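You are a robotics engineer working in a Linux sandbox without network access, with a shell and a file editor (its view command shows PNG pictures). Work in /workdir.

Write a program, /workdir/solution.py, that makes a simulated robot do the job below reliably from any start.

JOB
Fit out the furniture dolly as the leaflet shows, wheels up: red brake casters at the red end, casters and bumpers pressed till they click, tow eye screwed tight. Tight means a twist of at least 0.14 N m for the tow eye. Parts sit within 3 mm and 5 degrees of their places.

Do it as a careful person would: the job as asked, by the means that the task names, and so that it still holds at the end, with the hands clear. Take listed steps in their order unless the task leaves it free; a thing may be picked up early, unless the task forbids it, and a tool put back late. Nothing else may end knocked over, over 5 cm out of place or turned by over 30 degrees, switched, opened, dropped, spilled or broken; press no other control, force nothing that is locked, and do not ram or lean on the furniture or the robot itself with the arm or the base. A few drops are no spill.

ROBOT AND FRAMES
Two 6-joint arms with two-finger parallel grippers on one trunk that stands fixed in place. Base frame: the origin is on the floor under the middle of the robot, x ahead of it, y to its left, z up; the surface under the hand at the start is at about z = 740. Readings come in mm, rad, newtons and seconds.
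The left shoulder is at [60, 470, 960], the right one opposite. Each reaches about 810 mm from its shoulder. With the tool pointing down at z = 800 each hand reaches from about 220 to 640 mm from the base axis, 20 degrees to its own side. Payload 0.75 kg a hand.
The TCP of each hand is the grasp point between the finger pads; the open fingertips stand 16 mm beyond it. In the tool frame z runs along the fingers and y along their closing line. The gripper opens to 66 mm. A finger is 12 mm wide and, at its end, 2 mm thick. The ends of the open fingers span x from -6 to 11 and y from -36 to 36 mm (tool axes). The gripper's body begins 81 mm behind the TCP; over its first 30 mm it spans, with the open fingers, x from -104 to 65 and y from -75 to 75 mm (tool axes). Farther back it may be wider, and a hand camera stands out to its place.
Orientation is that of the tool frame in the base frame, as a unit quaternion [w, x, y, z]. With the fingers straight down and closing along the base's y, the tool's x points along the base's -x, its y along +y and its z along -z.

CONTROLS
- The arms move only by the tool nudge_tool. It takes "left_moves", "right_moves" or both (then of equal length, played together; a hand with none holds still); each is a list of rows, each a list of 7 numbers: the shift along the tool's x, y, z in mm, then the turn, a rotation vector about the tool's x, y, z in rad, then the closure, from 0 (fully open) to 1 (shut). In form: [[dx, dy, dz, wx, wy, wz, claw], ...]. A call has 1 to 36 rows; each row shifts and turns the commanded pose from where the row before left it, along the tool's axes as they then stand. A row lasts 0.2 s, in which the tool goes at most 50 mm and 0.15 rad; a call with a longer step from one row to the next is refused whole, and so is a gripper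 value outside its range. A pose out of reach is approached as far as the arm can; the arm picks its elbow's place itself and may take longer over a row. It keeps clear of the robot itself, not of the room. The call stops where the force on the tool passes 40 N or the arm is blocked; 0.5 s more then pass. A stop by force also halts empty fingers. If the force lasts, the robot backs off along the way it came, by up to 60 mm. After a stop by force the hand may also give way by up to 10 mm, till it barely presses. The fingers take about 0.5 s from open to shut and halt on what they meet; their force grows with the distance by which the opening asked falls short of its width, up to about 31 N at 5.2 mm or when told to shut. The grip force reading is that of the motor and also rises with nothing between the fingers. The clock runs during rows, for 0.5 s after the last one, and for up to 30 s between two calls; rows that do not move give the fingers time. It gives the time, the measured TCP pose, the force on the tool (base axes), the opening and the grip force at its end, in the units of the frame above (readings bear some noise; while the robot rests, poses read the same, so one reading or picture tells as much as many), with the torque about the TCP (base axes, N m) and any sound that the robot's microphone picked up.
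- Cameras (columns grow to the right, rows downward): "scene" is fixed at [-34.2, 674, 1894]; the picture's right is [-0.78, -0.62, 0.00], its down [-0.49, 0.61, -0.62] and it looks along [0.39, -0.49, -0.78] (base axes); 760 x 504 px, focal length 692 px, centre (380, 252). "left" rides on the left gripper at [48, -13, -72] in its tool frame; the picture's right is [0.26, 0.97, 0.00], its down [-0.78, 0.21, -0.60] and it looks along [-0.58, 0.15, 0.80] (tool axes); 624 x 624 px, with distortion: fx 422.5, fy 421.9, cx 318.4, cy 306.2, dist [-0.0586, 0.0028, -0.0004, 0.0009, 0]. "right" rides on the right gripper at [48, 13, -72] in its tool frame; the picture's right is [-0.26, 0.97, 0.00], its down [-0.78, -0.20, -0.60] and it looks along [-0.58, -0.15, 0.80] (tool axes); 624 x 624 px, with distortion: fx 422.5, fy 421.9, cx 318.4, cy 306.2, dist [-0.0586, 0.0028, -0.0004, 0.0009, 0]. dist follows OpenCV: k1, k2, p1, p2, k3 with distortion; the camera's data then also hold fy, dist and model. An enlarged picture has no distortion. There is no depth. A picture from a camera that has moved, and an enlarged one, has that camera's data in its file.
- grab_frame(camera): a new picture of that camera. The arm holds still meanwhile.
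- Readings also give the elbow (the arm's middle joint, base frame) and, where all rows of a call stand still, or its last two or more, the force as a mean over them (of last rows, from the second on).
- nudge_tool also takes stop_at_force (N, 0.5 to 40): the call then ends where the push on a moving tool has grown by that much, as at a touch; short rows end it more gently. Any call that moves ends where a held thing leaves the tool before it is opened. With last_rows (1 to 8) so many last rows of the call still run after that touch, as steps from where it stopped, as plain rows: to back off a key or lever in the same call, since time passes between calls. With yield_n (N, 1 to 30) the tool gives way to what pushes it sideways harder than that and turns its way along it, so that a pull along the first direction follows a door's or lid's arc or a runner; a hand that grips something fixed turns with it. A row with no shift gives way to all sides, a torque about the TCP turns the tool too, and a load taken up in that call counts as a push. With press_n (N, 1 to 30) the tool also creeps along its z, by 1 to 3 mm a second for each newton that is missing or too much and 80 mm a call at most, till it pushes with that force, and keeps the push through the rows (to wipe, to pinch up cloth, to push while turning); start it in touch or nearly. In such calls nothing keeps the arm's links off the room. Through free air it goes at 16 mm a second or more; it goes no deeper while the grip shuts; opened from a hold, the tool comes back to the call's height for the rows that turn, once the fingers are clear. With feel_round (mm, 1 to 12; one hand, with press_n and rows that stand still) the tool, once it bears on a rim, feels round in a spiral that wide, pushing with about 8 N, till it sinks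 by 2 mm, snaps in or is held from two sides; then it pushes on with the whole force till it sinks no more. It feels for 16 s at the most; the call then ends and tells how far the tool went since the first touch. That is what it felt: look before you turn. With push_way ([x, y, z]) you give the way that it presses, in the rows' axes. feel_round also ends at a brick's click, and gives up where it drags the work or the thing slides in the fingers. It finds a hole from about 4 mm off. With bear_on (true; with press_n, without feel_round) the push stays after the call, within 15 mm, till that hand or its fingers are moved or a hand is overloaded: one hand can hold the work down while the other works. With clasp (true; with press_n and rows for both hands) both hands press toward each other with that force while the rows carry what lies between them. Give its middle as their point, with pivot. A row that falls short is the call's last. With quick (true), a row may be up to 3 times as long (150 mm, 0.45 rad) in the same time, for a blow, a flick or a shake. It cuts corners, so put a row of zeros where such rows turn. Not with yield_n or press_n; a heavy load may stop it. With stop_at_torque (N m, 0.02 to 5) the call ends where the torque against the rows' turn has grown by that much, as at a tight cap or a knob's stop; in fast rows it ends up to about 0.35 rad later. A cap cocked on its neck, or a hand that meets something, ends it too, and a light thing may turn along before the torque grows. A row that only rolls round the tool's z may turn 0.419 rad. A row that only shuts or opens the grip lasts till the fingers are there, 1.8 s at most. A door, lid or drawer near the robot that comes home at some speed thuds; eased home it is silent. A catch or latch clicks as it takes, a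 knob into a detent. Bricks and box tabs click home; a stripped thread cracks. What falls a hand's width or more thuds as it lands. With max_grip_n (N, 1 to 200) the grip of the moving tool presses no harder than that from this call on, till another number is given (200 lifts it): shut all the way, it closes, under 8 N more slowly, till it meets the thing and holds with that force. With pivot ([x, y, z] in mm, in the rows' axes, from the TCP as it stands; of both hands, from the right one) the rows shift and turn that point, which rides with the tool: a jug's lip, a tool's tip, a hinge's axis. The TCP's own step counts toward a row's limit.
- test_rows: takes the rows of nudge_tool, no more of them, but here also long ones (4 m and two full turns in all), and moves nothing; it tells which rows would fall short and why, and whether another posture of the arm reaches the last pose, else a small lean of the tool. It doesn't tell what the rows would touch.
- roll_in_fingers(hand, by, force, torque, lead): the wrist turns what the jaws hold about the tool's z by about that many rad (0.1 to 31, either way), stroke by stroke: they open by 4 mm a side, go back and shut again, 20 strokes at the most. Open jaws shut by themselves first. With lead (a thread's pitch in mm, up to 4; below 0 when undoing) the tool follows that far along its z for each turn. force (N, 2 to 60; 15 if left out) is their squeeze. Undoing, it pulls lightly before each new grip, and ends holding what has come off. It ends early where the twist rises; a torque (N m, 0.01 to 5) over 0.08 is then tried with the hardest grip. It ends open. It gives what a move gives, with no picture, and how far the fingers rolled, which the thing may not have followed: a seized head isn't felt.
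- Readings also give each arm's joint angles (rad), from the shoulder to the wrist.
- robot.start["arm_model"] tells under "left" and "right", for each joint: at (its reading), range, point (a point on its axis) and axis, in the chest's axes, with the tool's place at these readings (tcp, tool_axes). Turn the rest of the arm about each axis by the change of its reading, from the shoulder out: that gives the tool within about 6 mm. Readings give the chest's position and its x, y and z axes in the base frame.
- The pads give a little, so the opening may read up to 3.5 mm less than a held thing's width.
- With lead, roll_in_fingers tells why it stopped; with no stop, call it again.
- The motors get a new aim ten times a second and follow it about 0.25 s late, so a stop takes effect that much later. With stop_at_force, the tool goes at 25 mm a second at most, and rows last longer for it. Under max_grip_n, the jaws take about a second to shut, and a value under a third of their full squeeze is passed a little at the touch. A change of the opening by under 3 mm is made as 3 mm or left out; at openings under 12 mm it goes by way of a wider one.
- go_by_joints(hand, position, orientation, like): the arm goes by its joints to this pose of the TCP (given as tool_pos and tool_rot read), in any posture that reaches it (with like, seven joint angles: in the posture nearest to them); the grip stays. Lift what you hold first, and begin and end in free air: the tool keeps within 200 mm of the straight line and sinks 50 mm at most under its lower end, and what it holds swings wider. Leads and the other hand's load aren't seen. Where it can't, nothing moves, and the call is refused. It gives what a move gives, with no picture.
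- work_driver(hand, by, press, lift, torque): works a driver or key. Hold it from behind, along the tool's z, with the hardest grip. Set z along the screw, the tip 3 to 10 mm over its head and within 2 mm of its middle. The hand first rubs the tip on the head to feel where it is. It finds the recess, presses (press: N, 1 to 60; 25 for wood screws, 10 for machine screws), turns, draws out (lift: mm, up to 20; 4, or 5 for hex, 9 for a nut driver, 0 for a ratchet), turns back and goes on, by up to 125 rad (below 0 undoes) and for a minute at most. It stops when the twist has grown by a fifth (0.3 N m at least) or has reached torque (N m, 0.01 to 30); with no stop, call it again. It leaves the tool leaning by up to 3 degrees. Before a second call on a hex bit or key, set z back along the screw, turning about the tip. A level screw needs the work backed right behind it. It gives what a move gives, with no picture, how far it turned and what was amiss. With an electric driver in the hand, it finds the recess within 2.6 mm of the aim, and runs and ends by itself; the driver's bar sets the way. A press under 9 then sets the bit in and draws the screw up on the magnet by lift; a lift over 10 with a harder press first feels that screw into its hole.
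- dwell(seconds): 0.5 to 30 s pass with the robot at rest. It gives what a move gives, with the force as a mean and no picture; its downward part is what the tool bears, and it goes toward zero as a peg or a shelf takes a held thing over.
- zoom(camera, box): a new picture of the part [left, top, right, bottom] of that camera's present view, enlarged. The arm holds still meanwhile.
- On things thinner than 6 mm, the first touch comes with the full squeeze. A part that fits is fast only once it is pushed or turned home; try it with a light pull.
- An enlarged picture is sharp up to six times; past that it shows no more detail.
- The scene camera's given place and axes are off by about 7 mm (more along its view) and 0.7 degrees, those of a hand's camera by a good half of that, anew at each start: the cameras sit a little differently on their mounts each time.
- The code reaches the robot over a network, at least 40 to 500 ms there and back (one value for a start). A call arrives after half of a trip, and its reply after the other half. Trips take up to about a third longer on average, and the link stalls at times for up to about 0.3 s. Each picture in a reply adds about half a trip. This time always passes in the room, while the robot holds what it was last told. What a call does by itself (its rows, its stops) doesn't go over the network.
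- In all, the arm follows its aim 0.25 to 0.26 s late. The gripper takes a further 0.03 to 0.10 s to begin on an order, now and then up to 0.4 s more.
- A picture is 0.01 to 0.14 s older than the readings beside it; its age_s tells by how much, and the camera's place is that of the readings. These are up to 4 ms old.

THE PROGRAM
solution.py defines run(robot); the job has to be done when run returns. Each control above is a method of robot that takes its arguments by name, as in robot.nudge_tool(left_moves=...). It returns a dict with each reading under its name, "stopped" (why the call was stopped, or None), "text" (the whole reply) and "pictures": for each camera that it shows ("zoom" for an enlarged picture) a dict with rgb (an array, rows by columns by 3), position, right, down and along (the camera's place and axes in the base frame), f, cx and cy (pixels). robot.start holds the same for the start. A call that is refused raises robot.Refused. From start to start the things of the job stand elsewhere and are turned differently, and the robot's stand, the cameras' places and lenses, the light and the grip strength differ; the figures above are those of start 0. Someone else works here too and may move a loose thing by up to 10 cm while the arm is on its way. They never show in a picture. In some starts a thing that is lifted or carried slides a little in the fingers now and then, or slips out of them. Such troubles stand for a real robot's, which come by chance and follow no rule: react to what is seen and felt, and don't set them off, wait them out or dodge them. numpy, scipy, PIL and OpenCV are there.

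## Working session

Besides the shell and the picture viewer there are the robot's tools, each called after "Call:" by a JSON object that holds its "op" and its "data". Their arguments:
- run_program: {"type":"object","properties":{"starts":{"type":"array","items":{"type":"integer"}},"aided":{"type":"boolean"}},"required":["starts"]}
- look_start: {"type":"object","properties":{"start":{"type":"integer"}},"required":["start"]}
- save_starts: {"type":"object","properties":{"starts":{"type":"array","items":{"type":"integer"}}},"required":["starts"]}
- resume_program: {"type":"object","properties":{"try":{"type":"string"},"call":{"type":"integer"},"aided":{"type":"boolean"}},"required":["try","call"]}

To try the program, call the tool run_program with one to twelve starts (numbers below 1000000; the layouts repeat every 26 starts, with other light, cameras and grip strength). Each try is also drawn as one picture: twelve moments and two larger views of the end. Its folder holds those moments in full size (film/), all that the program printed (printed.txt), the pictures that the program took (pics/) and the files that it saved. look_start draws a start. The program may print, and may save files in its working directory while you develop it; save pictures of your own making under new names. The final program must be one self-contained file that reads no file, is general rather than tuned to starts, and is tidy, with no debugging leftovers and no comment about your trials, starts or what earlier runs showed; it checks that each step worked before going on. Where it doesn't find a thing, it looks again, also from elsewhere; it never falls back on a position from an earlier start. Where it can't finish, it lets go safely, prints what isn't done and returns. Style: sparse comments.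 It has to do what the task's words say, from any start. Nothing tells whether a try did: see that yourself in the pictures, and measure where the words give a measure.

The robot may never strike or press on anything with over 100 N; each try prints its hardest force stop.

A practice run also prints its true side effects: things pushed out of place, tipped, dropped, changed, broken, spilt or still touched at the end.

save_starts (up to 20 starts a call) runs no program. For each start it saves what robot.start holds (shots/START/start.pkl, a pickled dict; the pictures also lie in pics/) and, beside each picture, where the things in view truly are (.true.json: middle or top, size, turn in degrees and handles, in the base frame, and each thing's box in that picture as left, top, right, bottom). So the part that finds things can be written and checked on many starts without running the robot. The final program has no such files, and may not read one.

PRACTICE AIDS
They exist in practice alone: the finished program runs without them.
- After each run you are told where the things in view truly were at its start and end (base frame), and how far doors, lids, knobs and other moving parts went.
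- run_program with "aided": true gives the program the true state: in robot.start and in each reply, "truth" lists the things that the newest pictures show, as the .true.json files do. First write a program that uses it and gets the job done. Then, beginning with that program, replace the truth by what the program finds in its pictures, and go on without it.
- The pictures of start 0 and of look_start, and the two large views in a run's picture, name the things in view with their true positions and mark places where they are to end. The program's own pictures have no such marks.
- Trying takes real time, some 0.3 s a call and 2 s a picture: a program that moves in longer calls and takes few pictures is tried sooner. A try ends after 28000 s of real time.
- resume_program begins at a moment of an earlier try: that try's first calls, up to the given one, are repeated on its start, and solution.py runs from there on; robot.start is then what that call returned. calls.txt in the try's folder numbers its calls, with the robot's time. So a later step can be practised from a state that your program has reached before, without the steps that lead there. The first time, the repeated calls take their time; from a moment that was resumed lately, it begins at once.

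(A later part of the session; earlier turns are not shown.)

```bash
cd /workdir; cat src/i_eyes.py; cat tools/lean.py; cat /tmp/l1.py
```

```text
# ---------------------------------------------------------------- moving about and looking

WAIT = {hand: Pose((290, 440 * side, 960), downward(0)) for hand, side in SIDE.items()}
PARK = {hand: Pose((236, 618 * side, 1000), downward(40 * DEG * side)) for hand, side in SIDE.items()}
# Places of the left hand, with its yaw and tilt, from which the table is first looked over; the right one's mirror them.
SURVEY = [(420, 320, 1040, 0, -30), (540, 320, 1000, -90, -30), (460, 320, 1040, -120, -30), (500, 130, 900, -130, 0),
          (500, 80, 1000, -30, 15), (380, 120, 930, -20, 0), (400, 60, 960, 0, 15), (370, 0, 900, 50, 12), (340, 200, 1040, 90, -30)]
GOOD_SCORE = {"eye": 0.6, "plain caster": 0.52, "brake caster": 0.52, "caster block": 0.5, "tray": 0.5}


def good(kind, fit):
    return fit.score > GOOD_SCORE.get(kind, 0.6) and fit.count > 20


def weight_of(fit):
    return fit.count * fit.score ** 2


class Looker:
    def __init__(self, robot):
        self.body = Body(robot)
        self.arms, self.world = self.body.arms, World(self.body)
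        self.loads = {}                    # for a hand that holds a part: the part and the grip
        self.last_seen = None              # where a part has just gone missing
        self.calibrated = dict.fromkeys(("scene", *HANDS), 0)

    def carried(self, hand):
        return self.loads[hand][0] if hand in self.loads else None

    def way_to(self, arm, goal):
        """Poses that lead up, across and down to a goal, clear of the table's things and the other hand."""
        points = np.concatenate(hand_points(OPENING))
        if arm.name in self.loads:
            thing, grip = self.loads[arm.name]
            points = np.concatenate([points, grip.tool.inv() @ part_points(thing.kind)])
        start, other = arm.tool, self.arms[OTHER[arm.name]].tool.p
        level = max(start.p[2], goal.p[2])
        ends = [Pose((*pose.p[:2], level), pose.R) for pose in (start, goal)]
        beside = [pose.moved(EY * SIDE[arm.name] * 100 * (norm(pose.p - other) < 300)) for pose in ends]
        if norm(goal.p - start.p) < 30 and norm(rotvec(start.R.T @ goal.R)) < 0.2:
            return [goal]
        heights = widened(self.world.heights(self.carried(arm.name)), 21)
        path = [arm.tool_at(q) for q in arm.line(*map(arm.solve, beside))] + ends + beside
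        cloud = np.concatenate([pose @ points for pose in path])
        rise = np.clip((heights[cells_of(cloud)] + 20 - cloud[:, 2]).max(), 0, 140)
        way = [start]
        for pose in [pose.moved(EZ * rise) for pose in (ends[0], *beside, ends[1])]:
            way += [pose] * bool(norm(gap(pose, way[-1]) * (1, 1, 1, 100, 100, 100)) > 6)
        return way[1:] + [goal]

    def travel(self, arm, goal, opening=None):
        if opening is not None:
            arm.claw = 1 - opening / OPENING
        self.body.follow({arm: self.way_to(arm, goal)})

    def send(self, places, hands=HANDS):
        routes = {self.arms[hand]: self.way_to(self.arms[hand], places[hand]) for hand in hands
                  if norm(self.arms[hand].tool.p - places[hand].p) > 40}
        if routes:
            self.body.follow(routes)

    def make_room_for(self, arm):
        other = self.arms[OTHER[arm.name]]
        if other.tool.p[1] * SIDE[other.name] < 400:
            self.send(WAIT, [other.name])

    def overlook(self, arm, point, distance=200, like=None):
        like, mount = arm.tool.R if like is None else like, arm.mount()
        sight = mount.p + distance * mount.R @ unit(vec(0, -0.16, 1))
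        attitudes = [downward(yaw * DEG, tilt * DEG) for yaw in range(0, 360, 15) for tilt in (-30, -15, 0, 15, 30)]
        views = [Grip(Pose(-R @ sight, R), OPENING, norm(rotvec(R.T @ like)) / 2 + max((R @ unit(sight - mount.p))[2] + 0.85, 0) * 5)
                 for R in attitudes]
        cost = Relief(self.world.heights() + 18).cost(arm, [Pose(point)], views, lift=0)[0]
        if not np.isfinite(cost.min()):
            if distance > 400:
                raise Trouble("a place is out of sight")
            return self.overlook(arm, point, distance + 60, like)
        self.make_room_for(arm)
        self.travel(arm, Pose(point) @ views[cost.argmin()].tool, OPENING)
        return self.body.photo(arm.name)

    def nearer_arm(self, point):
        return min(self.arms.values(), key=lambda arm: norm(point - arm.shoulder))

    def surroundings(self, picture, without=None):
        held = {thing: (SHAPES[thing.kind], (picture.tool if hand == picture.camera else self.arms[hand].tool) @ grip.tool.inv())
                for hand, (thing, grip) in self.loads.items()}
        things = [(thing, held.get(thing) or (SHAPES[thing.kind], thing.pose)) for thing in self.world.things if thing is not without]
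        return [shape for _, shape in things if picture.camera == "scene" or norm(shape[1].p - picture.pose.p) < 450]

    def see_frame(self, picture, shift=4.0, tilt=1.0):
        """Learn from the frame in a picture; tells whether it is seen."""
        body, others = self.body, self.surroundings(picture)
        frame, doubt = body.frame, np.sqrt(np.diag(body.cov)[Body.SLOTS["frame"]])
        cov = about(spread(shift, tilt), frame.p - picture.pose.p) + spread((doubt[0], doubt[1], 0), 0, doubt[2] / DEG)
        distance = (picture.pose.p[2] - TABLE - RAIL_TOP) * 1.2
        radius = np.clip(picture.f[0] * (1.5 * (shift + doubt[0]) / distance + tilt * DEG), 20, 110)
        spins = (0, -1, 1) if tilt > 2 or doubt[2] > 1.5 * DEG else (0,)
        guesses = [frame.turned(turn(EZ * spin * max(doubt[2], 3 * DEG))) for spin in spins]
        fit = locate(picture, SHAPES["frame"], guesses, cov, radius, others, tries=1 + len(spins))
        fit = refine(picture, SHAPES["frame"], fit.pose, cov, others, prior=frame, reaches=(4, 3, 2.5))
        if fit.score < 0.42 or fit.count < 45:
            return False
        noise = about(spread(0.5, 0.15), frame.p - picture.pose.p) if picture.camera != "scene" else spread(0.5, 0.15)
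        for _ in range(2):
            state, cov, surprise = body.learn(picture, fit, lambda state: flat(*state[Body.SLOTS["frame"]]), noise)
            if surprise < 30:
                break
            body.doubt_frame(6, 2)
        body.accept(state, cov)
        body.aim(picture)
        return True

    def check_frame(self, picture, doubt=1.0):
        """The same from close by, where the hand's place beside the frame is what counts."""
        self.body.doubt_arm(self.arms[picture.camera], doubt)
        self.body.doubt_frame(doubt / 2, doubt / 5)
        return self.see_frame(picture) or self.see_frame(picture, 12, 2.5)

    def see(self, picture, thing, play, pose=None, cov=None):
        pose, others = pose or thing.pose, self.world.scene()[:1] + self.surroundings(picture, thing)
        spins = range(-20, 21, 5) if thing.kind == "eye" else (0,) if play < 10 or thing.kind == "bushing" else (0, -12, 12)
        guesses = [pose.turned(turn(EZ * spin * DEG), pose @ LOOKS[thing.kind].patch) for spin in spins]
        if thing.kind == "eye":
            return find_eye(picture, guesses, play, others, cov)
        radius = np.clip(picture.f[0] * play / norm(pose.p - picture.pose.p), 12, 70)
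        cov = spread((play / 2, play / 2, 2), 0.5 if thing.kind in FIXTURES else 2.5, 7) if cov is None else cov
        return locate(picture, SHAPES[thing.kind], guesses, cov, radius, others)

    def see_block(self, picture, block):
        fit = self.see(picture, block, 14)
        if not good(block.kind, fit):
            evidence = Evidence(picture, self.world.scene(block))
            for found in evidence.search(block.kind, lambda points: np.linalg.norm(points - block.pose.p, axis=-1) < 160, 2):
                fit = found if quality(block.kind, found) > 0.7 and found.score > fit.score + 0.1 else fit
            if fit.pose.R[:, 0] @ block.pose.R[:, 0] < 0:
                fit.pose = fit.pose.turned(turn(EZ * math.pi))
        return fit

    def review(self, picture):
        for thing in self.world.loose(*FIXTURES) + self.world.loose(*PARTS):
            in_view = picture.has_in_view(thing.middle, 35) and norm(thing.middle - picture.pose.p) < 340
            if in_view and thing not in map(self.carried, HANDS):
                fit = self.see_block(picture, thing) if thing.kind in FIXTURES[:2] else self.see(picture, thing, 14)
                if good(thing.kind, fit):
                    self.world.settle(thing, fit.pose)

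    def confirm(self, picture, thing):
        """Make sure of where a part lies. One that is not there, nor close by, counts as missing from now on."""
        world = self.world
        best = max((self.see(picture, thing, 18, pose) for pose in look_alikes(thing.kind, thing.pose)), key=weight_of)
        # A part on its side looks much alike in several poses, so all of them are tried.
        if not good(thing.kind, best) or tilt_of(thing.pose.R) > 30 * DEG and best.score < 0.85:
            world.things.remove(thing)
            for find in world.finds(picture, [thing.kind]):
                close = norm(find.fit.pose.p - thing.pose.p) < (60 if good(thing.kind, best) else 200)
                if close and find.quality > 0.5 and find.fit.score > best.score + 0.03:
                    best = find.fit
            if not good(thing.kind, best):
                world.refuted.append((thing.kind, thing.pose.p))
                self.last_seen = thing.middle
                raise Trouble(f"the {thing.kind} is not where it was")
            world.things.append(thing)
        world.settle(thing, best.pose)

    def belief(self, find, views):
        """How sure a find is once the sharpest pictures of its place are asked, and the pose that they bear out best."""
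        views = sorted((view for view in views if view is find.evidence.picture or view.has_in_view(find.middle, 15)),
                       key=lambda view: norm(find.middle - view.pose.p) / view.f[0])[:6]
        for view in views:
            if view not in find.checks:
                find.checks[view] = [self.see(view, Thing(find.kind, pose), 9) for pose in look_alikes(find.kind, find.fit.pose)]
        fits = max(zip(*map(find.checks.get, views)), key=lambda fits: sum(map(weight_of, fits)))
        agreeing = [fit for fit in fits if norm(Thing(find.kind, fit.pose).middle - find.middle) < 9 + 5 * (find.kind in FIXTURES)]
        scores = [min(fit.score / FULL_SCORE.get(find.kind, 1), 1) * (1 if fit in agreeing else 0.6) for fit in fits]
        support = np.mean((sorted(scores, reverse=True) + [0.6] * 3)[:4])
        return 0.35 * min(find.quality, 1) + 0.65 * support, max(agreeing, key=weight_of, default=find.fit).pose

    def take_in(self, pool, views, bar):
        """Accept finds, the surest first; what one explains no longer counts for another."""
        world = self.world
        while True:
            pool[:] = [find for find in pool if find.quality > 0.3 and world.has_room_for(find)]
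            belief, pose, find = max(((*self.belief(find, views), find) for find in pool), key=lambda it: it[0], default=(0, 0, 0))
            if belief < bar:
                return
            pool.remove(find)
            world.things.append(Thing(find.kind, pose))
            world.settle(world.things[-1], pose)
            for evidence in {other.evidence for other in pool}:
                evidence.explain(find.kind, pose)
            for other in pool:
                if norm(other.middle - find.middle) < 150:
                    other.fit.merit, other.checks = min(other.fit.merit, other.evidence.match(other.kind, other.fit.pose, 1.5)[0]), {}

    def gather(self, pictures, views, pool, *stages):
        for kinds, picture in itertools.product(stages, pictures):
            pool += self.world.finds(picture, kinds)
            self.take_in(pool, views, 0.74)

    def scene_views(self):
        self.send(PARK)
        pictures = [self.body.photo("scene")]
        for ys in ((-480, -140), (-170, 170), (140, 480)):
            pixels = pictures[0].project(np.array(list(itertools.product((250, 730), ys, (TABLE, TABLE + 60)))))
            low, high = np.maximum(pixels.min(0), 0), np.minimum(pixels.max(0), pictures[0].size)
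            if (high - low).min() > 30:
                pictures.append(self.body.photo("scene", (*low, *high)))
        return pictures

    def sweep(self, unsure=()):
        """Pictures of the whole table by all cameras; a hand whose camera's mount is unsure calibrates it on the way."""
        pictures, unsure = self.scene_views(), set(unsure)
        for (hand, side), (x, y, z, yaw, tilt) in itertools.product(SIDE.items(), SURVEY):
            self.make_room_for(self.arms[hand])
            self.travel(self.arms[hand], Pose((x, y * side, max(z, 990 * (hand in self.loads))), downward(yaw * side * DEG, tilt * DEG)))
            if hand in unsure and self.body.calibrate_mount(self.body.photo(hand)).score > 0.4:
                unsure.remove(hand)
            pictures.append(self.body.photo(hand))
        return pictures

    def find_frame(self, pictures):
        body = self.body
        fits = [fit for picture in pictures for fit in Evidence(picture, []).search("frame", self.world.inside, 2)]
        groups = [[other for other in fits if norm(gap(other.pose, fit.pose) * (1, 1, 1, 230, 230, 230)) < 70] for fit in fits]
        group = max(groups, key=lambda group: sum(fit.rank for fit in group), default=[])
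        if all(quality("frame", fit) < 0.55 for fit in group):
            raise Lost("the frame is nowhere to be seen")
        mean = np.average([gap(fit.pose, group[0].pose) for fit in group], 0, [fit.rank ** 2 for fit in group])
        body.reset_frame(stepped(group[0].pose, mean), 25, 2)
        shown = {picture: picture.has_in_view(body.frame @ part_points("frame")).mean() for picture in pictures}
        for picture in sorted(pictures, key=lambda picture: (picture.camera == "scene", -shown[picture])):
            if shown[picture] > 0.15:
                body.aim(picture)
                doubt = (10, 0.8) if picture.camera == "scene" else (10, 4) if self.calibrated[picture.camera] < 2 else (6, 2.5)
                self.calibrated[picture.camera] += self.see_frame(picture, *doubt)
        for picture in pictures:
            body.aim(picture)

    def find_anew(self):
        pictures = self.sweep()
        self.find_frame(pictures)
        for picture in pictures:
            self.review(picture)

    def look_over(self, points):
        for point in points:
            with contextlib.suppress(Trouble):
                yield self.overlook(self.nearer_arm(point), point, 270)

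    def search(self, kinds, views, pool):
        world = self.world

        def rounds():
            yield from ([picture] for picture in self.look_over([self.last_seen] * (self.last_seen is not None)))
            if not any(view.camera == "scene" for view in views):
                yield self.scene_views()[1:]
            hints = []
            for find in sorted(pool, key=lambda find: -self.belief(find, views)[0]):
                hints += [find.middle] * all(norm(find.middle - hint) > 60 for hint in hints)
            side = np.mean([-1 if kind in CASTERS else 1 for kind in world.missing(kinds)])
            grid = [vec(x, y, TABLE) for y in (-300, -150, 0, 150, 300, 440, -440) for x in (360, 510, 660)]
            for picture in self.look_over(hints[:4] + sorted(grid, key=lambda point: abs(point[1] - 280 * side))):
                yield [picture]

        for pictures in rounds() if world.missing(kinds) else ():
            for picture in pictures:
                self.review(picture)
            views += pictures
            self.gather(pictures, views, pool, *([kind for kind in stage if kind in kinds] for stage in (PLAIN, FAINT)))
            if not world.missing(kinds):
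                break
        else:
            self.take_in(pool, views, 0.62)
        self.last_seen = None

    def survey(self):
        body, world = self.body, self.world
        unsure = [hand for hand in HANDS if body.calibrate_mount(body.develop(hand, body.first_pictures[hand])).score < 0.4]
        pictures = self.sweep(unsure)
        self.find_frame(pictures)
        world.first_yaw = body.frame.yaw
        views, pool = [picture for picture in pictures[1:] if self.calibrated[picture.camera]], []
        self.gather(views, views, pool, FIXTURES[:1], FIXTURES[1:], PLAIN)
        world.map_table(views, 130)
        self.gather(views, views, pool, FAINT)
        world.leeway = np.inf
        self.search(PARTS, views, pool)
        world.map_table(views, 70)

    def check_load(self, arm, picture):
        """Fit the held part in the fingers; tells whether it has slid much."""
        thing, grip = self.loads[arm.name]
        if arm.opening < grip.width - 4.5:
            raise Trouble(f"the {thing.kind} has slipped")
        if grip.width == FACES:
            return False                   # held by its faces, the eye shows too little of itself
        shape, others = SHAPES[thing.kind], self.world.scene()[:1] + self.surroundings(picture, thing)
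        expected, pinch, axes = picture.tool @ grip.tool.inv(), picture.tool @ PINCH, picture.tool.R
        backdrop = "table" if unit(pinch - picture.pose.p)[2] < -0.6 else None
        free = 20 if grip.swivels else 4 if thing.kind == "eye" else 1.2
        best, merit, sure = Fit(expected), 0.0, GOOD_SCORE.get(thing.kind, 0.6) + 0.12
        for shift, pitch, pitches in ((1.5, 3, (0,)), (3, 5, (0, -7, 7)), (6, 12, range(-35, 36, 7))):
            cov = about(spread((shift, 0.6, shift), (free, pitch, free), axes=axes), expected.p - pinch)
            guesses = [expected.turned(turn(axes[:, 1] * angle * DEG), pinch) for angle in pitches]
            if thing.kind == "eye":
                fit = find_eye(picture, guesses, 1.5 * shift, others, cov)
            else:
                fit = locate(picture, shape, guesses, cov, 8 * shift, others, backdrop, tries=1 + len(pitches) // 3)
            # Between the pads a part can slide and swing, but not move across them; a great change needs good grounds.
            across = (fit.pose @ (expected.inv() @ pinch) - pinch) @ axes[:, 1]
            grounds = fit.score - min(0.013 * norm(gap(fit.pose, expected) * (1, 1, 1, 45, 45, 45)), 0.15)
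            if abs(across) < 2.2 and grounds > merit + 0.02:
                best, merit = fit, grounds
            if best.score > sure:
                break
        if merit < sure - 0.35:
            return False
        self.loads[arm.name] = thing, grip.slid(best.pose.inv() @ picture.tool)
        change = gap(best.pose, expected)
        return norm(change[:3]) > 7 or norm(np.cross(change[3:], expected.R[:, 2])) > 10 * DEG
exec(open('/workdir/tools/rp.py').read())
cv2.setNumThreads(1)
LEAN={14:('plain caster',(425,-216,775),(435,-240,799),(0.94,0.08,-0.33)),15:('brake caster',(569,-345,767),(570,-367,792),None),17:('plain caster',(536,-300,776),(555,-282,799),(-0.84,0.45,0.31))}
def true_pose(run):
    s=int(run.split('start')[1]); kind,c,w,_=LEAN[s%26]
    T=[t for _,_,d in getlog(run) for t in d.get('truth',[]) if t['name']=='caster wheel' and norm(np.subtract(t['centre'],w))<3]
    y=unit(T[0]['axis']); mid=vec(2.5 if kind[0]=='p' else 12,0,10); d=np.subtract(w,c); d=unit(d-y*(d@y)); e=unit(AXLE-mid)
    R=np.stack([d,y,np.cross(d,y)],1)@np.stack([e,EY,np.cross(e,EY)],1).T
    return kind,Pose(c-R@mid,R)
def case(s):
    run=f'025_start{s}'; job=job_at(run,999); kind,pose=true_pose(run); mid=Thing(kind,pose).middle
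    job.world.things=[t for t in job.world.things if not(t.kind in CASTERS and norm(t.middle-mid)<30)]
    pics=[]
    for n in picfiles(run):
        p=pic_at(job,run,n); p.number=n
        if p.has_in_view(mid,25) and n>2: pics.append(p)
    return job,kind,pose,pics
def perr(a,b): return '%.0fmm %.0fdeg'%(norm(a@(9,0,20)-b@(9,0,20)),norm(gap(a,b)[3:])/DEG)
exec(open('/workdir/tools/lean.py').read())
for s in map(int,sys.argv[1:]):
    job,kind,pose,pics=case(s); w=job.world
    print(s,kind,'tilt',tilt_of(pose.R)/DEG,'down',np.round(-pose.R[2],2),'low',(pose@LOOKS[kind].corners)[:,2].min(),w.missing(WANTED))
    for p in pics:
        ev=Evidence(p,w.scene()); t0=time.process_time()
        fit=locate(p,SHAPES[kind],[pose],spread(4,4),20,w.scene()); m=ev.match(kind,fit.pose,1.5)[0]
        seeds=ev.seeds(LOOKS[kind],w.inside,4); px=p.project(pose@LOOKS[kind].patch); dist=norm(pose.p-p.pose.p)
        print('  ',p.number,p.camera,'dist %.0f scale %.1f score %.2f/%d merit %.0f'%(dist,p.f[0]/dist,fit.score,fit.count,m),perr(fit.pose,pose),'seeds',[round(norm(x-px)*dist/p.f[0]) for x in seeds])
    t0=time.process_time(); [ev.match(kind,pose,20) for _ in range(50)]; t1=time.process_time(); [ev.trace(kind,pose,12) for _ in range(50)]; print('ms',(t1-t0)*20,(time.process_time()-t1)*20)
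```

```bash
cd /workdir; cat src/g_world.py; cat src/c_parts.py
```

```text
# ---------------------------------------------------------------- what stands on the table

FIXTURES = ("bushing block", "caster block", "tray")
PLAIN, FAINT = ("brake caster", "bumper", "bushing"), ("plain caster", "eye")   # the faint ones are as grey as the table
PARTS = PLAIN + FAINT
WANTED = {"bushing block": 1, "caster block": 1, "tray": 1, "brake caster": 2, "plain caster": 2, "bumper": 2, "bushing": 4, "eye": 1}
FULL_MERIT = {"frame": 12000, "bushing block": 3000, "caster block": 2000, "tray": 6000, "brake caster": 700,
              "plain caster": 500, "bumper": 1500, "bushing": 300, "eye": 150}
FULL_SCORE = {"frame": 0.7, "caster block": 0.7, "tray": 0.8, "brake caster": 0.85, "plain caster": 0.85, "eye": 0.85}
CELL, MAP_LOW, MAP_HIGH = 3.0, vec(90, -720), vec(870, 690)
MAP = np.stack(np.meshgrid(*[np.arange(a, b, CELL) for a, b in zip(MAP_LOW, MAP_HIGH)], indexing="ij"), -1)
MAP_POINTS = np.dstack([MAP, np.full(MAP.shape[:2], TABLE)])


def spun(pose, step=20, period=360):
    return [pose.turned(turn(EZ * angle * DEG)) for angle in range(0, period, step)]


def cells_of(points):
    at = np.clip(np.rint((points[..., :2] - MAP_LOW) / CELL).astype(int), 0, np.subtract(MAP.shape[:2], 1))
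    return at[..., 0], at[..., 1]


def heights_of(scene):
    heights = np.full(MAP.shape[:2], TABLE, np.float32)
    tops = [pose @ solid.corners for solids, pose in scene for solid in solids]
    for corners in sorted(tops, key=lambda corners: corners[:, 2].max()):
        outline = cv2.convexHull(np.stack(cells_of(corners)[::-1], 1).astype(np.int32))
        cv2.fillConvexPoly(heights, outline, float(max(corners[:, 2].max(), TABLE)))
    return heights


def widened(heights, radius):
    size = 2 * round(radius / CELL) + 1
    return cv2.dilate(heights, cv2.getStructuringElement(cv2.MORPH_ELLIPSE, (size, size)))


def room_from(blocked):
    return ndimage.distance_transform_edt(~blocked) * CELL


def quality(kind, fit):
    return fit.score / FULL_SCORE.get(kind, 1) * min(fit.merit / FULL_MERIT[kind], 1)


class Thing:
    """A block or a part. One that sits on the frame keeps its pose in the frame's axes."""

    def __init__(self, kind, pose):
        self.kind, self.home, self.failed = kind, pose, []
        self.fitted, self.clicks = False, 0
        self.place(pose)

    def place(self, pose, body=None):
        self.local, self.body = pose, body

    @property
    def pose(self):
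        return self.body.frame @ self.local if self.body else self.local

    @property
    def middle(self):
        corners = LOOKS[self.kind].corners
        return self.pose @ ((corners.min(0) + corners.max(0)) / 2)


class Find:
    def __init__(self, kind, fit, evidence, odds):
        self.kind, self.fit, self.evidence, self.odds = kind, fit, evidence, odds
        self.middle, self.checks = Thing(kind, fit.pose).middle, {}

    @property
    def quality(self):
        return self.odds * quality(self.kind, self.fit)


class World:
    def __init__(self, body):
        self.body, self.things, self.first_yaw = body, [], body.frame.yaw
        self.front, self.left, self.refuted = 240.0, 520.0, []
        self.clear = np.zeros(MAP.shape[:2], bool)
        self.beyond, self.leeway = np.zeros(MAP.shape[:2]), np.inf

    def of(self, *kinds):
        return [thing for thing in self.things if thing.kind in kinds]

    def loose(self, *kinds):
        return [thing for thing in self.of(*kinds) if not thing.fitted]

    def missing(self, kinds=PARTS):
        return [kind for kind in kinds if len(self.of(kind)) < WANTED[kind]]

    def scene(self, without=None, near=None):
        things = [thing for thing in self.things if thing is not without
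                  and (near is None or norm((thing.middle - near)[:2]) < 190)]
        return [(SHAPES["frame"], self.body.frame)] + [(SHAPES[thing.kind], thing.pose) for thing in things]

    def inside(self, points):
        right = min([thing.pose.p[1] - 230 for thing in self.of("caster block")], default=-560)
        x, y = points[..., 0], points[..., 1]
        return (x > self.front - 15) & (x < 790) & (y > right) & (y < self.left + 15) & (self.beyond[cells_of(points)] < self.leeway)

    def holes(self, kind, without=None):
        holes = []
        if kind in (*CASTERS, "eye"):
            holes += [block.pose @ hole for block in self.of("caster block") for hole in CASTER_HOLES]
        if kind == "bushing":
            holes += [self.body.frame @ socket for socket in SOCKETS]
            holes += [block.pose @ hole for block in self.of("bushing block") for hole in BUSHING_HOLES]
        if kind == "eye":
            holes += [self.body.frame @ (INSERT + 4 * EZ)] + [block.pose @ EYE_HOLE for block in self.of("bushing block")]
        taken = [thing.pose.p for thing in self.things if thing is not without and thing.kind not in FIXTURES]
        return [hole for hole in holes if all(norm(hole - point) > 20 for point in taken)]

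    def in_hole(self, thing, pose):
        return tilt_of(pose.R) < 20 * DEG and any(norm(pose.p - hole) < 7 for hole in self.holes(thing.kind, thing))

    def block_under(self, point):
        for block in self.of(*FIXTURES[:2]):
            if np.all(np.abs(block.pose.inv() @ point - EZ * BLOCK_TOP) < (50, 68, 6)):
                return block

    def on_frame(self, point):
        return np.all(np.abs(self.body.frame.inv() @ point)[:2] < (165, 112))

    def settle(self, thing, pose):
        """Note where a loose thing is. On the frame it goes along with it, and a block takes along what stands in it."""
        for part in self.loose(*PARTS) if thing.kind in FIXTURES else ():
            if self.block_under(part.pose.p) is thing:
                part.place(pose @ thing.pose.inv() @ part.pose)
        local = self.body.frame.inv() @ pose
        carried = self.on_frame(pose.p) and (local @ LOOKS[thing.kind].corners)[:, 2].min() > 6
        thing.place(*((local, self.body) if carried else (pose,)))

    def level(self):
        heights = heights_of(self.scene()[:1] + [(SHAPES[block.kind], block.pose) for block in self.of(*FIXTURES)])
        return lambda point: heights[cells_of(point)]

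    def finds(self, picture, kinds):
        if not self.missing(kinds):
            return []
        found, level, evidence = [], self.level(), Evidence(picture, self.scene(), even="tray" not in kinds)
        for kind in self.missing(kinds):
            count, holes = WANTED[kind] - len(self.of(kind)) + 3, self.holes(kind)
            for fit in evidence.search(kind, self.inside, count, holes, level if kind in PARTS else lambda point: TABLE):
                if norm(fit.pose.p - picture.pose.p) > 400 and any(kind == k and norm(fit.pose.p - p) < 20 for k, p in self.refuted):
                    continue
                upright = tilt_of(fit.pose.R) < 20 * DEG
                odds = 1.0 if upright != (kind in CASTERS) else 0.6 if kind == "eye" else 0.85
                found.append(Find(kind, fit, evidence, 1.15 if upright and any(norm(fit.pose.p - hole) < 7 for hole in holes) else odds))
        return found

    def has_room_for(self, find):
        rivals, room = (FIXTURES, 70) if find.kind in FIXTURES else (PARTS, 20)
        return self.missing([find.kind]) and all(norm(find.middle - other.middle) > room for other in self.of(*rivals))

    def map_table(self, pictures, leeway):
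        taken = heights_of(self.scene()) > TABLE
        xs, ys = MAP[taken].T
        fronts, lefts, unshaded, clear = [], [], room_from(taken) > 20, np.zeros_like(taken)
        for picture in pictures:
            evidence = Evidence(picture, self.scene())
            pixels = picture.project(MAP_POINTS)
            seen = picture.has_in_view(MAP_POINTS) & (sample(evidence.bare.astype(np.float32), pixels / evidence.STEP) > 0.99)
            clear |= seen & (sample(evidence.unexplained.astype(np.float32), pixels / evidence.STEP) < 2.5)
            tone = np.where((seen & unshaded)[..., None], tones(picture.colours(pixels)) * (1, 2.5, 2.5), np.nan)
            rows, columns = MAP[:, 0, 0], MAP[0, :, 1]
            fronts += first_edge(tone[rows < xs.min() + 15][::-1][:, np.abs(columns) < 420], rows[rows < xs.min() + 15][::-1])
            lefts += first_edge(tone[(rows > xs.min()) & (rows < 760)][:, columns > ys.max() - 15].swapaxes(0, 1),
                                columns[columns > ys.max() - 15])
        self.front = sorted(fronts)[len(fronts) // 2] if fronts else xs.min() - 10
        self.left = sorted(lefts)[(len(lefts) - 1) // 2] if lefts else ys.max() + 10
        # Behind and to the right of the job's things stand the leaflet and other work.
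        outline = np.concatenate([MAP[taken], [(MAP_LOW[0], ys.min() - 30), (MAP_LOW[0], MAP_HIGH[1]), (xs.max() - 30, MAP_HIGH[1])]])
        area = np.zeros(MAP.shape[:2], np.uint8)
        cv2.fillConvexPoly(area, cv2.convexHull(np.stack(cells_of(outline)[::-1], 1).astype(np.int32)), 1)
        self.beyond, self.leeway = room_from(area > 0), leeway
        self.clear = (ndimage.binary_closing(clear, iterations=2) | ndimage.binary_dilation(taken, iterations=5))
        self.clear &= (MAP[..., 0] > self.front) & (MAP[..., 1] < self.left) & (self.beyond < 10)

    def backdrop(self):
        return (TABLE + np.clip(2.2 * (self.beyond - 18), 0, 190)).astype(np.float32)

    def heights(self, without=None):
        return np.maximum(heights_of(self.scene(without)), self.backdrop())

    def on_table(self, thing, stances=None, avoid=False, count=16, arms=None):
        if stances is None:
            stances = [LOOKS[thing.kind].stances[(1 if thing.pose.R[2, 1] < 0 else 2) if thing.kind in CASTERS else 0]]
        turned = []
        for stance in stances:
            corners = stance @ LOOKS[thing.kind].corners
            turned += [spin @ stance.moved(-(corners.min(0) + corners.max(0)) / 2 * (1, 1, 0)) for spin in spun(Pose(), 30)]
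        outlines = np.array([pose @ part_points(thing.kind) for pose in turned])
        room = room_from(~self.clear | (heights_of(self.scene(thing)) > TABLE) | avoid)
        points = MAP_POINTS[::3, ::3][room[::3, ::3] > 30]
        far = np.max([np.linalg.norm(points - arm.shoulder, axis=1) for arm in arms or self.body.arms.values()], 0)
        spots, poses = [], []
        far = np.maximum(far, 480) + 50 * self.hazard(thing, points)
        for point in points[np.argsort(far - 2 * np.minimum(room[cells_of(points)], 65))]:
            if len(spots) < count and all(norm(point - spot) > 30 + 4 * len(spots) for spot in spots):
                fitting = np.flatnonzero(room[cells_of(outlines + point)].min(1) > 16)
                spots += [point] * bool(len(fitting))
                poses += [turned[k].moved(point) for k in fitting]
        return poses

    def rests(self, thing, goal, due):
        """Poses in which a part may be set down on its way; in the frame only if its step is due."""
        holes = [hole for hole in self.holes(thing.kind, thing) if (due or self.block_under(hole)) and norm(hole - goal) > 20]
        poses = [pose for hole in holes for pose in spun(Pose(hole), 30)]
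        if thing.kind in CASTERS:
            others = [other.pose @ AXLE for other in self.loose(*CASTERS) if other is not thing]
            poses = [pose for pose in poses if all(norm(pose @ AXLE - axle) > 60 for axle in others)]
        if thing.kind in (*CASTERS, "eye"):
            return poses + (self.on_table(thing, count=10) if tilt_of(thing.pose.R) > 60 * DEG else [])
        poses += self.on_table(thing)
        # What lies the wrong way up or round is turned in two steps.
        if tilt_of(thing.pose.R) > 60 * DEG:
            poses += self.on_table(thing, LOOKS[thing.kind].stances[slice(3, None) if thing.kind == "bumper" else slice(1, 2)], count=5)
        return poses

    def hazard(self, thing, points):
        """The cost of leaving a part at each of these points: on the table a bushing may topple and roll."""
        x, y, z = points.T
        margin = np.minimum(x - self.front, self.left - y)
        return (thing.kind == "bushing") * (z < TABLE + SHANK + 3) * (1 + np.maximum(130 - margin, 0) / 30)


def first_edge(tone, places):
    change = tone[3:] - tone[:-3]
    strength = [norm(np.median(line[np.isfinite(line[:, 0])], 0)) if np.isfinite(line[:, 0]).sum() > 0.4 * len(line) else -1 for line in change]
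    for k in range(2, len(strength) - 1):
        if strength[k] > 0.05 and strength[k] >= strength[k + 1] and 0 <= strength[k - 2] < strength[k]:
            return [(places[k] + places[k + 3]) / 2]
    return []


# ---------------------------------------------------------------- the things, in their own axes (mm)

RAIL_TOP, BAR_TOP, BLOCK_TOP = 41.0, 22.0, 34.0
FLANGE, SHANK, STEM, EYE_SHANK, RING = 10.0, 28.0, 30.0, 11.0, 22.0
SOCKETS = [vec(x, y, RAIL_TOP) for x in (-125, 125) for y in (-82.5, 82.5)]
INSERT = vec(0, -82.5, RAIL_TOP)
PIN_X, PIN_Y, PIN_HEIGHT = 152.3, 24.0, 17.0
AXLE = vec(14, 0, 43)


def frame_shape():
    solids = [disc(8, "brass", INSERT, used=False), disc(4.15, "hole", INSERT, thick=0.12)]
    for side in (-1, 1):
        solids += [box((-160, 160), (55 * side, 110 * side), (BAR_TOP, RAIL_TOP), "wood"),
                   box((90 * side, 160 * side), (-110, 110), (2, BAR_TOP), "red" if side > 0 else "wood"),
                   box((91 * side, 159 * side), (-109, 109), (0, 2), "void", used=False),
                   box((147.5, 159), (56.5 * side, 108.5 * side), (RAIL_TOP, RAIL_TOP + 0.06), "red")]
        for end in (-1, 1):
            solids += [disc(4, "screw", (101 * end, y * side, RAIL_TOP), thick=0.5) for y in (65.5, 99.5)]
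            solids.append(lathe([(3, 0), (3, PIN_HEIGHT - 4), (1.5, PIN_HEIGHT)], "steel",
                                (PIN_X * end, PIN_Y * side, BAR_TOP), sides=12, used=False))
    return solids + [disc(9.25, "hole", socket) for socket in SOCKETS]


def bushing_shape():
    return [lathe([(14.3, 0), (14.3, FLANGE)], "white"), disc(7.4, "bore", (0, 0, FLANGE)),
            lathe([(7.35, -SHANK), (9.15, 3 - SHANK), (9.15, 0)], "white")]


def bumper_shape():
    return [box((-17, 17), (-40, 40), (0, 25.8), "black"), box((-12.2, 12.2), (-12.2, 12.2), (25.8, 26), "yellow"),
            *[disc(3.9, "void", (0, y, 25.8)) for y in (-PIN_Y, PIN_Y)]]


def caster_shape(paint):
    tread = [(22.5, -9), (24.25, -8.25), (25, -6.5), (25, 6.5), (24.25, 8.25), (22.5, 9)]
    plate = [(-13.8, 12), (13.6, 12)] + [(AXLE[0] + 7.7 * math.cos(a), AXLE[2] + 7.7 * math.sin(a))
                                         for a in np.arange(5) * math.pi / 4]
    solids = [lathe(tread, paint, AXLE, EY), lathe([(15, -9.2), (15, 9.2)], "hub", AXLE, EY),
              lathe([(14, 0), (16, 2), (16, 10), (14, 12)], "steel"),
              lathe([(3.2, -STEM), (5, 6 - STEM), (5, 0)], "steel", sides=16)]
    solids += [Solid([(x, side * y, z) for x, z in plate for y in (10.8, 12.8)], "steel") for side in (-1, 1)]
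    return solids + [box((12, 40), (-10.5, 10.5), (11.7, 15.5), "red")] * (paint == "red")


def eye_shape():
    ring = [[((13.9 + 3.9 * math.cos(b)) * math.cos(a), 3.9 * math.sin(b), RING + (13.9 + 3.9 * math.cos(b)) * math.sin(a))
             for b in np.arange(12) * math.pi / 6] for a in np.arange(15) * math.pi / 7]
    return [lathe([(9.8, 0), (9.8, 2.9)], "steel"), disc(9.8, "screw", (0, 0, 2.9)),
            lathe([(3, -EYE_SHANK), (4, 1 - EYE_SHANK), (4, 0)], "steel", sides=16),
            *[Solid(a + b, "steel") for a, b in zip(ring, ring[1:])]]


def block_shape(half, holes, radius):
    return [box((-half[0], half[0]), (-half[1], half[1]), (0, BLOCK_TOP), "block"),
            *[disc(radius, "hole", hole) for hole in holes]]


def finger_shapes(opening):
    wedge = [(8.4, -0.07, 16), (-1.6, -0.07, 16), (8.3, 1.85, 16), (-1.6, 1.85, 16),
             (22.7, 7.2, -36), (-19.9, 4.9, -36), (18.9, 24.25, -36), (-19.9, 24.25, -36)]
    return [Solid([(x, side * (opening / 2 + y), z) for x, y, z in wedge], "finger") for side in (-1, 1)]


def carriage_shapes(opening):
    steps = [(5, -36), (27, -36), (-5, -55), (42, -70), (-5, -81), (42, -81)]
    return [Solid([(x, side * (opening / 2 + y), z) for x in (-24, 24) for y, z in steps], "finger") for side in (-1, 1)]


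PALM = [box((-30, 30), (-62, 62), (-111, -81), "finger"), box((-104, -50), (-21, 21), (-140, -88), "finger"),
        box((30, 65), (-28, 28), (-100, -66), "finger"), box((-35, 35), (-35, 35), (-215, -111), "finger")]


def hand_shapes(opening):
    return finger_shapes(opening) + carriage_shapes(opening) + PALM


BUSHING_HOLES = [vec(x, y, BLOCK_TOP) for x in (-30, 30) for y in (-55, 0)]
EYE_HOLE = vec(0, 55, BLOCK_TOP)
CASTER_HOLES = [vec(x, y, BLOCK_TOP) for x in (-35, 35) for y in (-40, 40)]
SHAPES = {"frame": frame_shape(), "bushing": bushing_shape(), "bumper": bumper_shape(), "eye": eye_shape(),
          "plain caster": caster_shape("grey"), "brake caster": caster_shape("red"),
          "bushing block": block_shape((55, 80), BUSHING_HOLES, 9.8),
          "caster block": block_shape((60, 70), CASTER_HOLES, 6.2),
          "tray": [box((-64, 64), (-49, 49), (0, 28), "tray")]}
```

```bash
cd /workdir; cat src/b_model.py; cat tools/t2.py
```

```text
# ---------------------------------------------------------------- shapes

PAINT = {"table": (140, 140, 140), "wood": (206, 167, 121), "red": (185, 73, 71), "hole": (39, 26, 15),
         "white": (238, 236, 232), "black": (58, 58, 61), "void": (14, 14, 14), "yellow": (229, 193, 67),
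         "grey": (115, 117, 122), "hub": (68, 67, 69), "block": (146, 114, 91), "screw": (195, 196, 199),
         "steel": (140, 133, 127), "brass": (180, 150, 70), "bore": (103, 99, 94), "finger": (26, 26, 28),
         "tray": (93, 95, 100)}
PAINT_INDEX = {name: i for i, name in enumerate(PAINT)}
COLOURS = np.array(list(PAINT.values()), float)
DARK = [PAINT_INDEX[name] for name in ("hole", "black", "void", "finger", "hub")]
SHINY = [PAINT_INDEX[name] for name in ("steel", "brass")]


def rebound(rays, normal):
    """How steeply rays rise once a mirror has turned them."""
    return rays[..., 2] - 2 * np.sum(rays * normal, -1) * normal[..., 2]


def shaded(paint, normal):
    return COLOURS[paint] * (0.6 + 0.4 * np.clip(normal[..., 2:], 0, 1))


class Solid:
    def __init__(self, points, paint, used=True):
        points = np.asarray(points, float)
        hull = ConvexHull(points)
        self.paint, self.used = PAINT_INDEX[paint], used
        self.corners = points[hull.vertices]
        self.planes = hull.equations[np.unique(hull.equations.round(5), axis=0, return_index=True)[1]]
        self.centre = (points.min(0) + points.max(0)) / 2
        self.radius = np.linalg.norm(points - self.centre, axis=1).max() + 0.1
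        face, corner = np.nonzero(hull.neighbors > np.arange(len(hull.neighbors))[:, None])
        sides = np.stack([hull.equations[face], hull.equations[hull.neighbors[face, corner]]], 1)
        ends = np.stack([points[hull.simplices[face, (corner + k) % 3]] for k in (1, 2)], 1)
        bend = np.sum(sides[:, 0, :3] * sides[:, 1, :3], 1)
        real = bend < 0.99995
        self.sides, self.ends, self.sharp = sides[real], ends[real], bend[real] < 0.5

    def outline(self, eye):
        front = self.sides[..., :3] @ eye + self.sides[..., 3] > 0
        return self.ends[(front[:, 0] != front[:, 1]) | (front[:, 0] & self.sharp)]

    def hit(self, eye, rays):
        """Distance along each unit ray, infinite for a miss, and the normal met."""
        slope = rays @ self.planes[:, :3].T
        slope[np.abs(slope) < 1e-9] = 1e-9
        at = -(self.planes[:, :3] @ eye + self.planes[:, 3]) / slope
        entry = np.where(slope < 0, at, -np.inf)
        first = entry.max(1)
        met = (first < np.where(slope > 0, at, np.inf).min(1)) & (first > 0)
        return np.where(met, first, np.inf), self.planes[entry.argmax(1), :3]

    def distance(self, points):
        return (points @ self.planes[:, :3].T + self.planes[:, 3]).max(-1)


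def box(xs, ys, zs, paint, used=True):
    return Solid(list(itertools.product(xs, ys, zs)), paint, used)


def lathe(profile, paint, at=(0, 0, 0), axis=EZ, sides=32, used=True):
    angles = np.arange(sides) * 2 * math.pi / sides
    grow = 2 / (1 + math.cos(math.pi / sides))
    points = [(r * grow * math.cos(a), r * grow * math.sin(a), z) for r, z in profile for a in angles]
    return Solid(Pose(at, swing(EZ, axis)) @ points, paint, used)


def disc(radius, paint, at, axis=EZ, thick=0.06, used=True):
    return lathe([(radius, 0), (radius, thick)], paint, at, axis, 24, used)


def cast(scene, eye, rays):
    """What the rays meet first among (solids, pose) pairs: distance, paint and normal."""
    reach, paint = np.full(len(rays), np.inf), np.zeros(len(rays), int)
    normal = np.tile(EZ, (len(rays), 1))
    for solids, pose in scene:
        local_eye, local_rays = pose.inv() @ eye, rays @ pose.R
        offsets = np.array([solid.centre for solid in solids]) - local_eye
        near = (offsets @ local_rays.T) ** 2 > (np.sum(offsets ** 2, 1) - [solid.radius ** 2 for solid in solids])[:, None]
        for k in np.flatnonzero(near.any(1)):
            tried = np.flatnonzero(near[k])
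            distance, met = solids[k].hit(local_eye, local_rays[tried])
            nearer = distance < reach[tried]
            won = tried[nearer]
            reach[won], paint[won], normal[won] = distance[nearer], solids[k].paint, met[nearer] @ pose.R.T
    return reach, paint, normal


# ---------------------------------------------------------------- fitting a shape to a picture

class Edges:
    """Points on the visible edges of a shape, with the change of colour expected across each."""

    def __init__(self, picture, solids, pose, others=(), spacing=5.0, backdrop="table", margin=0):
        to_camera = picture.pose.inv() @ pose
        ends = np.concatenate([s.outline(to_camera.inv().p) for s in solids if s.used])
        length = np.linalg.norm(ends[:, 1] - ends[:, 0], axis=1)
        which = np.repeat(np.arange(len(ends)), np.ceil(length / 0.5).astype(int))
        share = (np.arange(len(which)) - np.searchsorted(which, which) + 0.5) / np.bincount(which)[which]
        way = unit(ends[which, 1] - ends[which, 0])
        points = ends[which, 0] + way * (share * length[which])[:, None]
        seen = to_camera @ points
        pixels = picture.pixels(seen)
        along = picture.pixels(to_camera @ (points + 0.5 * way)) - pixels
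        run = np.cumsum(np.minimum(np.linalg.norm(along, axis=1), spacing))
        keep = (np.diff(np.floor(run / spacing), prepend=0) > 0) & (seen[:, 2] > 15)
        keep &= np.all(np.abs(seen[:, :2]) < 1.2 * seen[:, 2:], 1)
        keep &= np.all((pixels > -margin) & (pixels < picture.size + margin), 1)
        points, seen, pixels = points[keep], seen[keep], pixels[keep]
        across = unit(along[keep])[:, ::-1] * (1, -1)

        rays = [unit(seen)] + [unit(picture.rays(pixels + side * 1.3 * across)) for side in (1, -1)]
        rays = np.array(rays) @ picture.pose.R.T
        reach, paint, normal = cast([(solids, pose), *others], picture.pose.p, rays.reshape(-1, 3))
        reach, paint, normal = reach.reshape(3, -1), paint.reshape(3, -1)[1:], normal.reshape(3, -1, 3)[1:]
        beyond = np.isinf(reach[1:])
        paint[beyond] = PAINT_INDEX[backdrop or "table"]
        colour, shiny, dark = shaded(paint, normal), np.isin(paint, SHINY), np.isin(paint, DARK).any(0)
        # Steel that faces down or sideways mirrors what lies behind it, a little darker.
        mirrors = shiny & (rebound(rays[1:], normal) < -0.3)
        colour = np.where((mirrors & ~dark)[..., None], 0.75 * colour[::-1], colour)
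        hue = unit(colour[0]) - unit(colour[1])
        by_hue = (np.linalg.norm(hue, axis=1) > 0.1) & ~dark
        step = colour[0] - colour[1]
        probe = np.where(by_hue[:, None], unit(hue), np.sign(step.sum(1, keepdims=True) + 1e-6) * unit(np.ones(3)))
        contrast = np.sum(probe * step, 1) / (colour.mean((0, 2)) + 15)
        loose = (shiny & ~mirrors).any(0) & ~by_hue & ~dark
        loose |= (paint == PAINT_INDEX["white"]).any(0) & ~by_hue & (contrast < 0.2)
        if backdrop is None:
            loose |= beyond.any(0) & ~dark
        loose &= paint[0] != paint[1]
        keep = (reach[0] > np.linalg.norm(seen, axis=1) - 0.4) & (loose | (contrast > 0.1)) & ~shiny.all(0)
        if not np.isin(PAINT_INDEX["finger"], [s.paint for s in solids]):
            keep &= (paint != PAINT_INDEX["finger"]).all(0)
        self.points, self.pixels, self.across = points[keep], pixels[keep], across[keep]
        self.probe, self.loose = probe[keep], loose[keep]
        self.contrast = np.where(loose, 0.4, np.clip(contrast, 0.15, 1.0))[keep]
        self.weight = np.where(loose, 0.4, np.where(paint[0] == paint[1], 0.4, 1.0))[keep]

    def response(self, picture, pixels, sigma, pick=slice(None)):
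        """How well the picture shows each edge at these pixels (edges by places by 2); 1 is as expected."""
        reach = self.across[pick, None] * (0.6 + 0.9 * sigma)
        ahead, behind = picture.colours(pixels + reach, sigma), picture.colours(pixels - reach, sigma)
        change = ahead - behind
        value = np.where(self.loose[pick, None], np.linalg.norm(change, axis=2), np.sum(change * self.probe[pick, None], 2))
        light = ndimage.uniform_filter1d((ahead + behind).mean(2) / 2, 5, axis=1, mode="nearest") + 15
        return value / light / (0.6 * self.contrast[pick, None]) * picture.shows(pixels)


def spread(shift, tilt, spin=None, axes=None):
    """Covariance of a pose's error: a shift in mm and a turn in degrees."""
    angles = np.broadcast_to(tilt, 3) if spin is None else (tilt, tilt, spin)
    cov = np.diag(np.r_[np.broadcast_to(shift, 3), np.array(angles) * DEG] ** 2)
    both = np.kron(np.eye(2), np.eye(3) if axes is None else axes)
    return both @ cov @ both.T


def skew(v):
    return np.cross(np.eye(3), v)


def about(cov, lever):
    """The same covariance told at a point that lies `lever` from the first."""
    move = np.eye(6)
    move[:3, 3:] = -skew(lever)
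    return move @ cov @ move.T


def gap(pose, base):
    return np.r_[pose.p - base.p, rotvec(pose.R @ base.R.T)]


def stepped(pose, delta):
    return Pose(pose.p + delta[:3], turn(delta[3:]) @ pose.R)


class Fit:
    def __init__(self, pose, information=None, score=0.0, count=0):
        self.pose, self.score, self.count = pose, score, count
        self.merit = self.rank = 0.0
        self.information = np.zeros((6, 6)) if information is None else information


def pixel_slopes(picture, edges, pose):
    arms = edges.points @ pose.R.T
    moves = [np.tile(e, (len(arms), 1)) for e in np.eye(3)] + [np.cross(e, arms) for e in np.eye(3)]
    here = picture.project(arms + pose.p)
    steps = [0.05] * 3 + [0.0005] * 3
    return here, np.stack([np.sum((picture.project(arms + pose.p + m * s) - here) * edges.across, 1) / s
                           for m, s in zip(moves, steps)], 1)


def slide(picture, solids, pose, radius, others=(), backdrop="table", best=1, points=260):
    """Turns of the line of sight, up to `radius` pixels, that lay the shape best on the picture."""
    edges = Edges(picture, solids, pose, others, 4.0, backdrop, margin=radius / 2)
    if len(edges.points) < 8:
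        return []
    pick = slice(None, None, max(1, len(edges.points) // points))
    pitch = 2.0 if radius <= 24 else 3.0 if radius <= 70 else 4.0
    steps = np.arange(-math.ceil(radius / pitch), math.ceil(radius / pitch) + 1) * pitch
    shifts = np.stack(np.meshgrid(steps, steps), -1).reshape(-1, 2)
    value = np.clip(edges.response(picture, edges.pixels[pick, None] + shifts, pitch * 0.8, pick), -0.3, 0.8)
    score = (edges.weight[pick] @ value / edges.weight[pick].sum()).reshape(len(steps), -1)
    peaks = np.flatnonzero(score == ndimage.maximum_filter(score, 5))
    middle, found = edges.pixels.mean(0), []
    for i in peaks[np.argsort(-score.flat[peaks])][:best]:
        sight = unit(picture.rays(np.array([middle, middle + shifts[i]]))) @ picture.pose.R.T
        found.append((score.flat[i], swing(*sight)))
    return found


def refine(picture, solids, pose, cov, others=(), backdrop="table", prior=None, reaches=(9, 6, 4, 3, 2.5)):
    """Least squares on the edges' offsets, held to the prior pose by its covariance."""
    prior, stiffness = prior or pose, np.linalg.inv(cov)
    fit, edges = Fit(pose), None
    for level, reach in enumerate(reaches):
        if level % 2 == 0:
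            edges = Edges(picture, solids, pose, others, 4.0, backdrop)
            if len(edges.points) < 8:
                return Fit(pose)
        here, slopes = pixel_slopes(picture, edges, pose)
        offsets = np.linspace(-reach, reach, 2 * int(2 * reach) + 1)
        value = edges.response(picture, here[:, None] + offsets[:, None] * edges.across[:, None], 1.2 if reach > 4 else 0.7)
        peak = (value[:, 1:-1] >= value[:, :-2]) & (value[:, 1:-1] > value[:, 2:])
        merit = peak * np.minimum(value[:, 1:-1], 0.8 + 0.2 * value[:, 1:-1]) * np.exp(-0.7 * (offsets[1:-1] / reach) ** 2)
        at, rows = merit.argmax(1) + 1, np.arange(len(here))
        left, top, right = value[rows, at - 1], value[rows, at], value[rows, at + 1]
        offset = offsets[at] + (offsets[1] - offsets[0]) * 0.5 * np.clip((right - left) / (2 * top - left - right + 1e-9), -1, 1)
        strength = np.clip((top - 0.15) / 0.4, 0, 1) * (merit.max(1) > 0) * edges.weight
        delta, lag = np.zeros(6), gap(pose, prior)
        for scale in (0.6 * reach, 0.4 * reach, 0.3 * reach, 0.3 * reach):
            weight = strength / (1 + ((offset - slopes @ delta) / scale) ** 2) ** 2
            information = slopes.T @ (slopes * weight[:, None]) / 1.5 ** 2
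            delta = np.linalg.solve(information + stiffness, slopes.T @ (weight * offset) / 1.5 ** 2 - stiffness @ lag)
        pose = stepped(pose, delta)
        good = strength * (np.abs(offset - slopes @ delta) < 1.5)
        in_view = edges.weight * picture.shows(here)
        fit = Fit(pose, information, good.sum() / max(in_view.sum(), 8), good.sum())
    return fit


def locate(picture, solids, guesses, cov, radius, others=(), backdrop="table", tries=2):
    """The best fit of a shape near any of the guessed poses; one far from its guess has to be the better for it."""
    starts = [(score, guess, R) for guess in guesses
              for score, R in slide(picture, solids, guess, radius, others, backdrop, tries)]
    starts.sort(key=lambda start: -start[0])
    fits = {Fit(guesses[0]): 0.0}
    for score, guess, R in starts[:tries]:
        if score > 0.6 * starts[0][0]:
            moved = Pose(guess.turned(R, picture.pose.p).p, guess.R)
            eased = cov + spread(norm(moved.p - guess.p) / 2, 0)
            fit = refine(picture, solids, moved, eased, others, backdrop, guess)
            fits[fit] = min(0.006 * gap(fit.pose, guess) @ np.linalg.solve(cov, gap(fit.pose, guess)), 0.12)
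    return max(fits, key=lambda fit: (fit.score - fits[fit]) * min(fit.count, 40))
exec(open('/workdir/tools/fake.py').read())
_b=Looker.take_in; ACC=[]
def take_in(self,pool,views,bar):
    n=len(self.world.things); _b(self,pool,views,bar)
Fake.search=lambda self,kinds,views,pool: self.world.missing() and print('   SEARCH',self.world.missing(),sorted([(round(float(self.belief(f,views)[0]),2),f.kind,np.round(self.error(f.kind,f.fit.pose)).tolist()) for f in pool],reverse=True)[:3])
_bel=Looker.belief; B={}
def belief(self,find,views):
    r=_bel(self,find,views); B[find]=(r[0],self.error(find.kind,r[1])); return r
Fake.belief=belief
for s in map(int,sys.argv[1:]):
    j=Fake(f'019_start{s}'); t0=time.process_time(); B.clear(); j.survey()
    tr=[(round(float(b),2),f.kind) for f,(b,e) in B.items() if any(norm(t.middle-f.middle)<10 and t.kind==f.kind for t in j.world.things) and e[0]<9 and f.kind!='tray' and abs(e[1])<12 and abs(e[2])<12]
    fa=[(round(float(b),2),f.kind,np.round(e).astype(int).tolist()) for f,(b,e) in B.items() if not(e[0]<9 and abs(e[1])<12 and abs(e[2])<12) and f.kind!='tray']
    print(s,'cpu %.0f'%(time.process_time()-t0),j.report(),'\n    lowest true',sorted(tr)[:2],'highest false',sorted(fa)[-2:],flush=True)
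    w=j.world; pickle.dump(([(t.kind,t.pose.p,t.pose.R) for t in w.things],w.front,w.left,w.clear,w.beyond,j.body.state.copy()),open(f'/tmp/world{s}.pkl','wb'))
```

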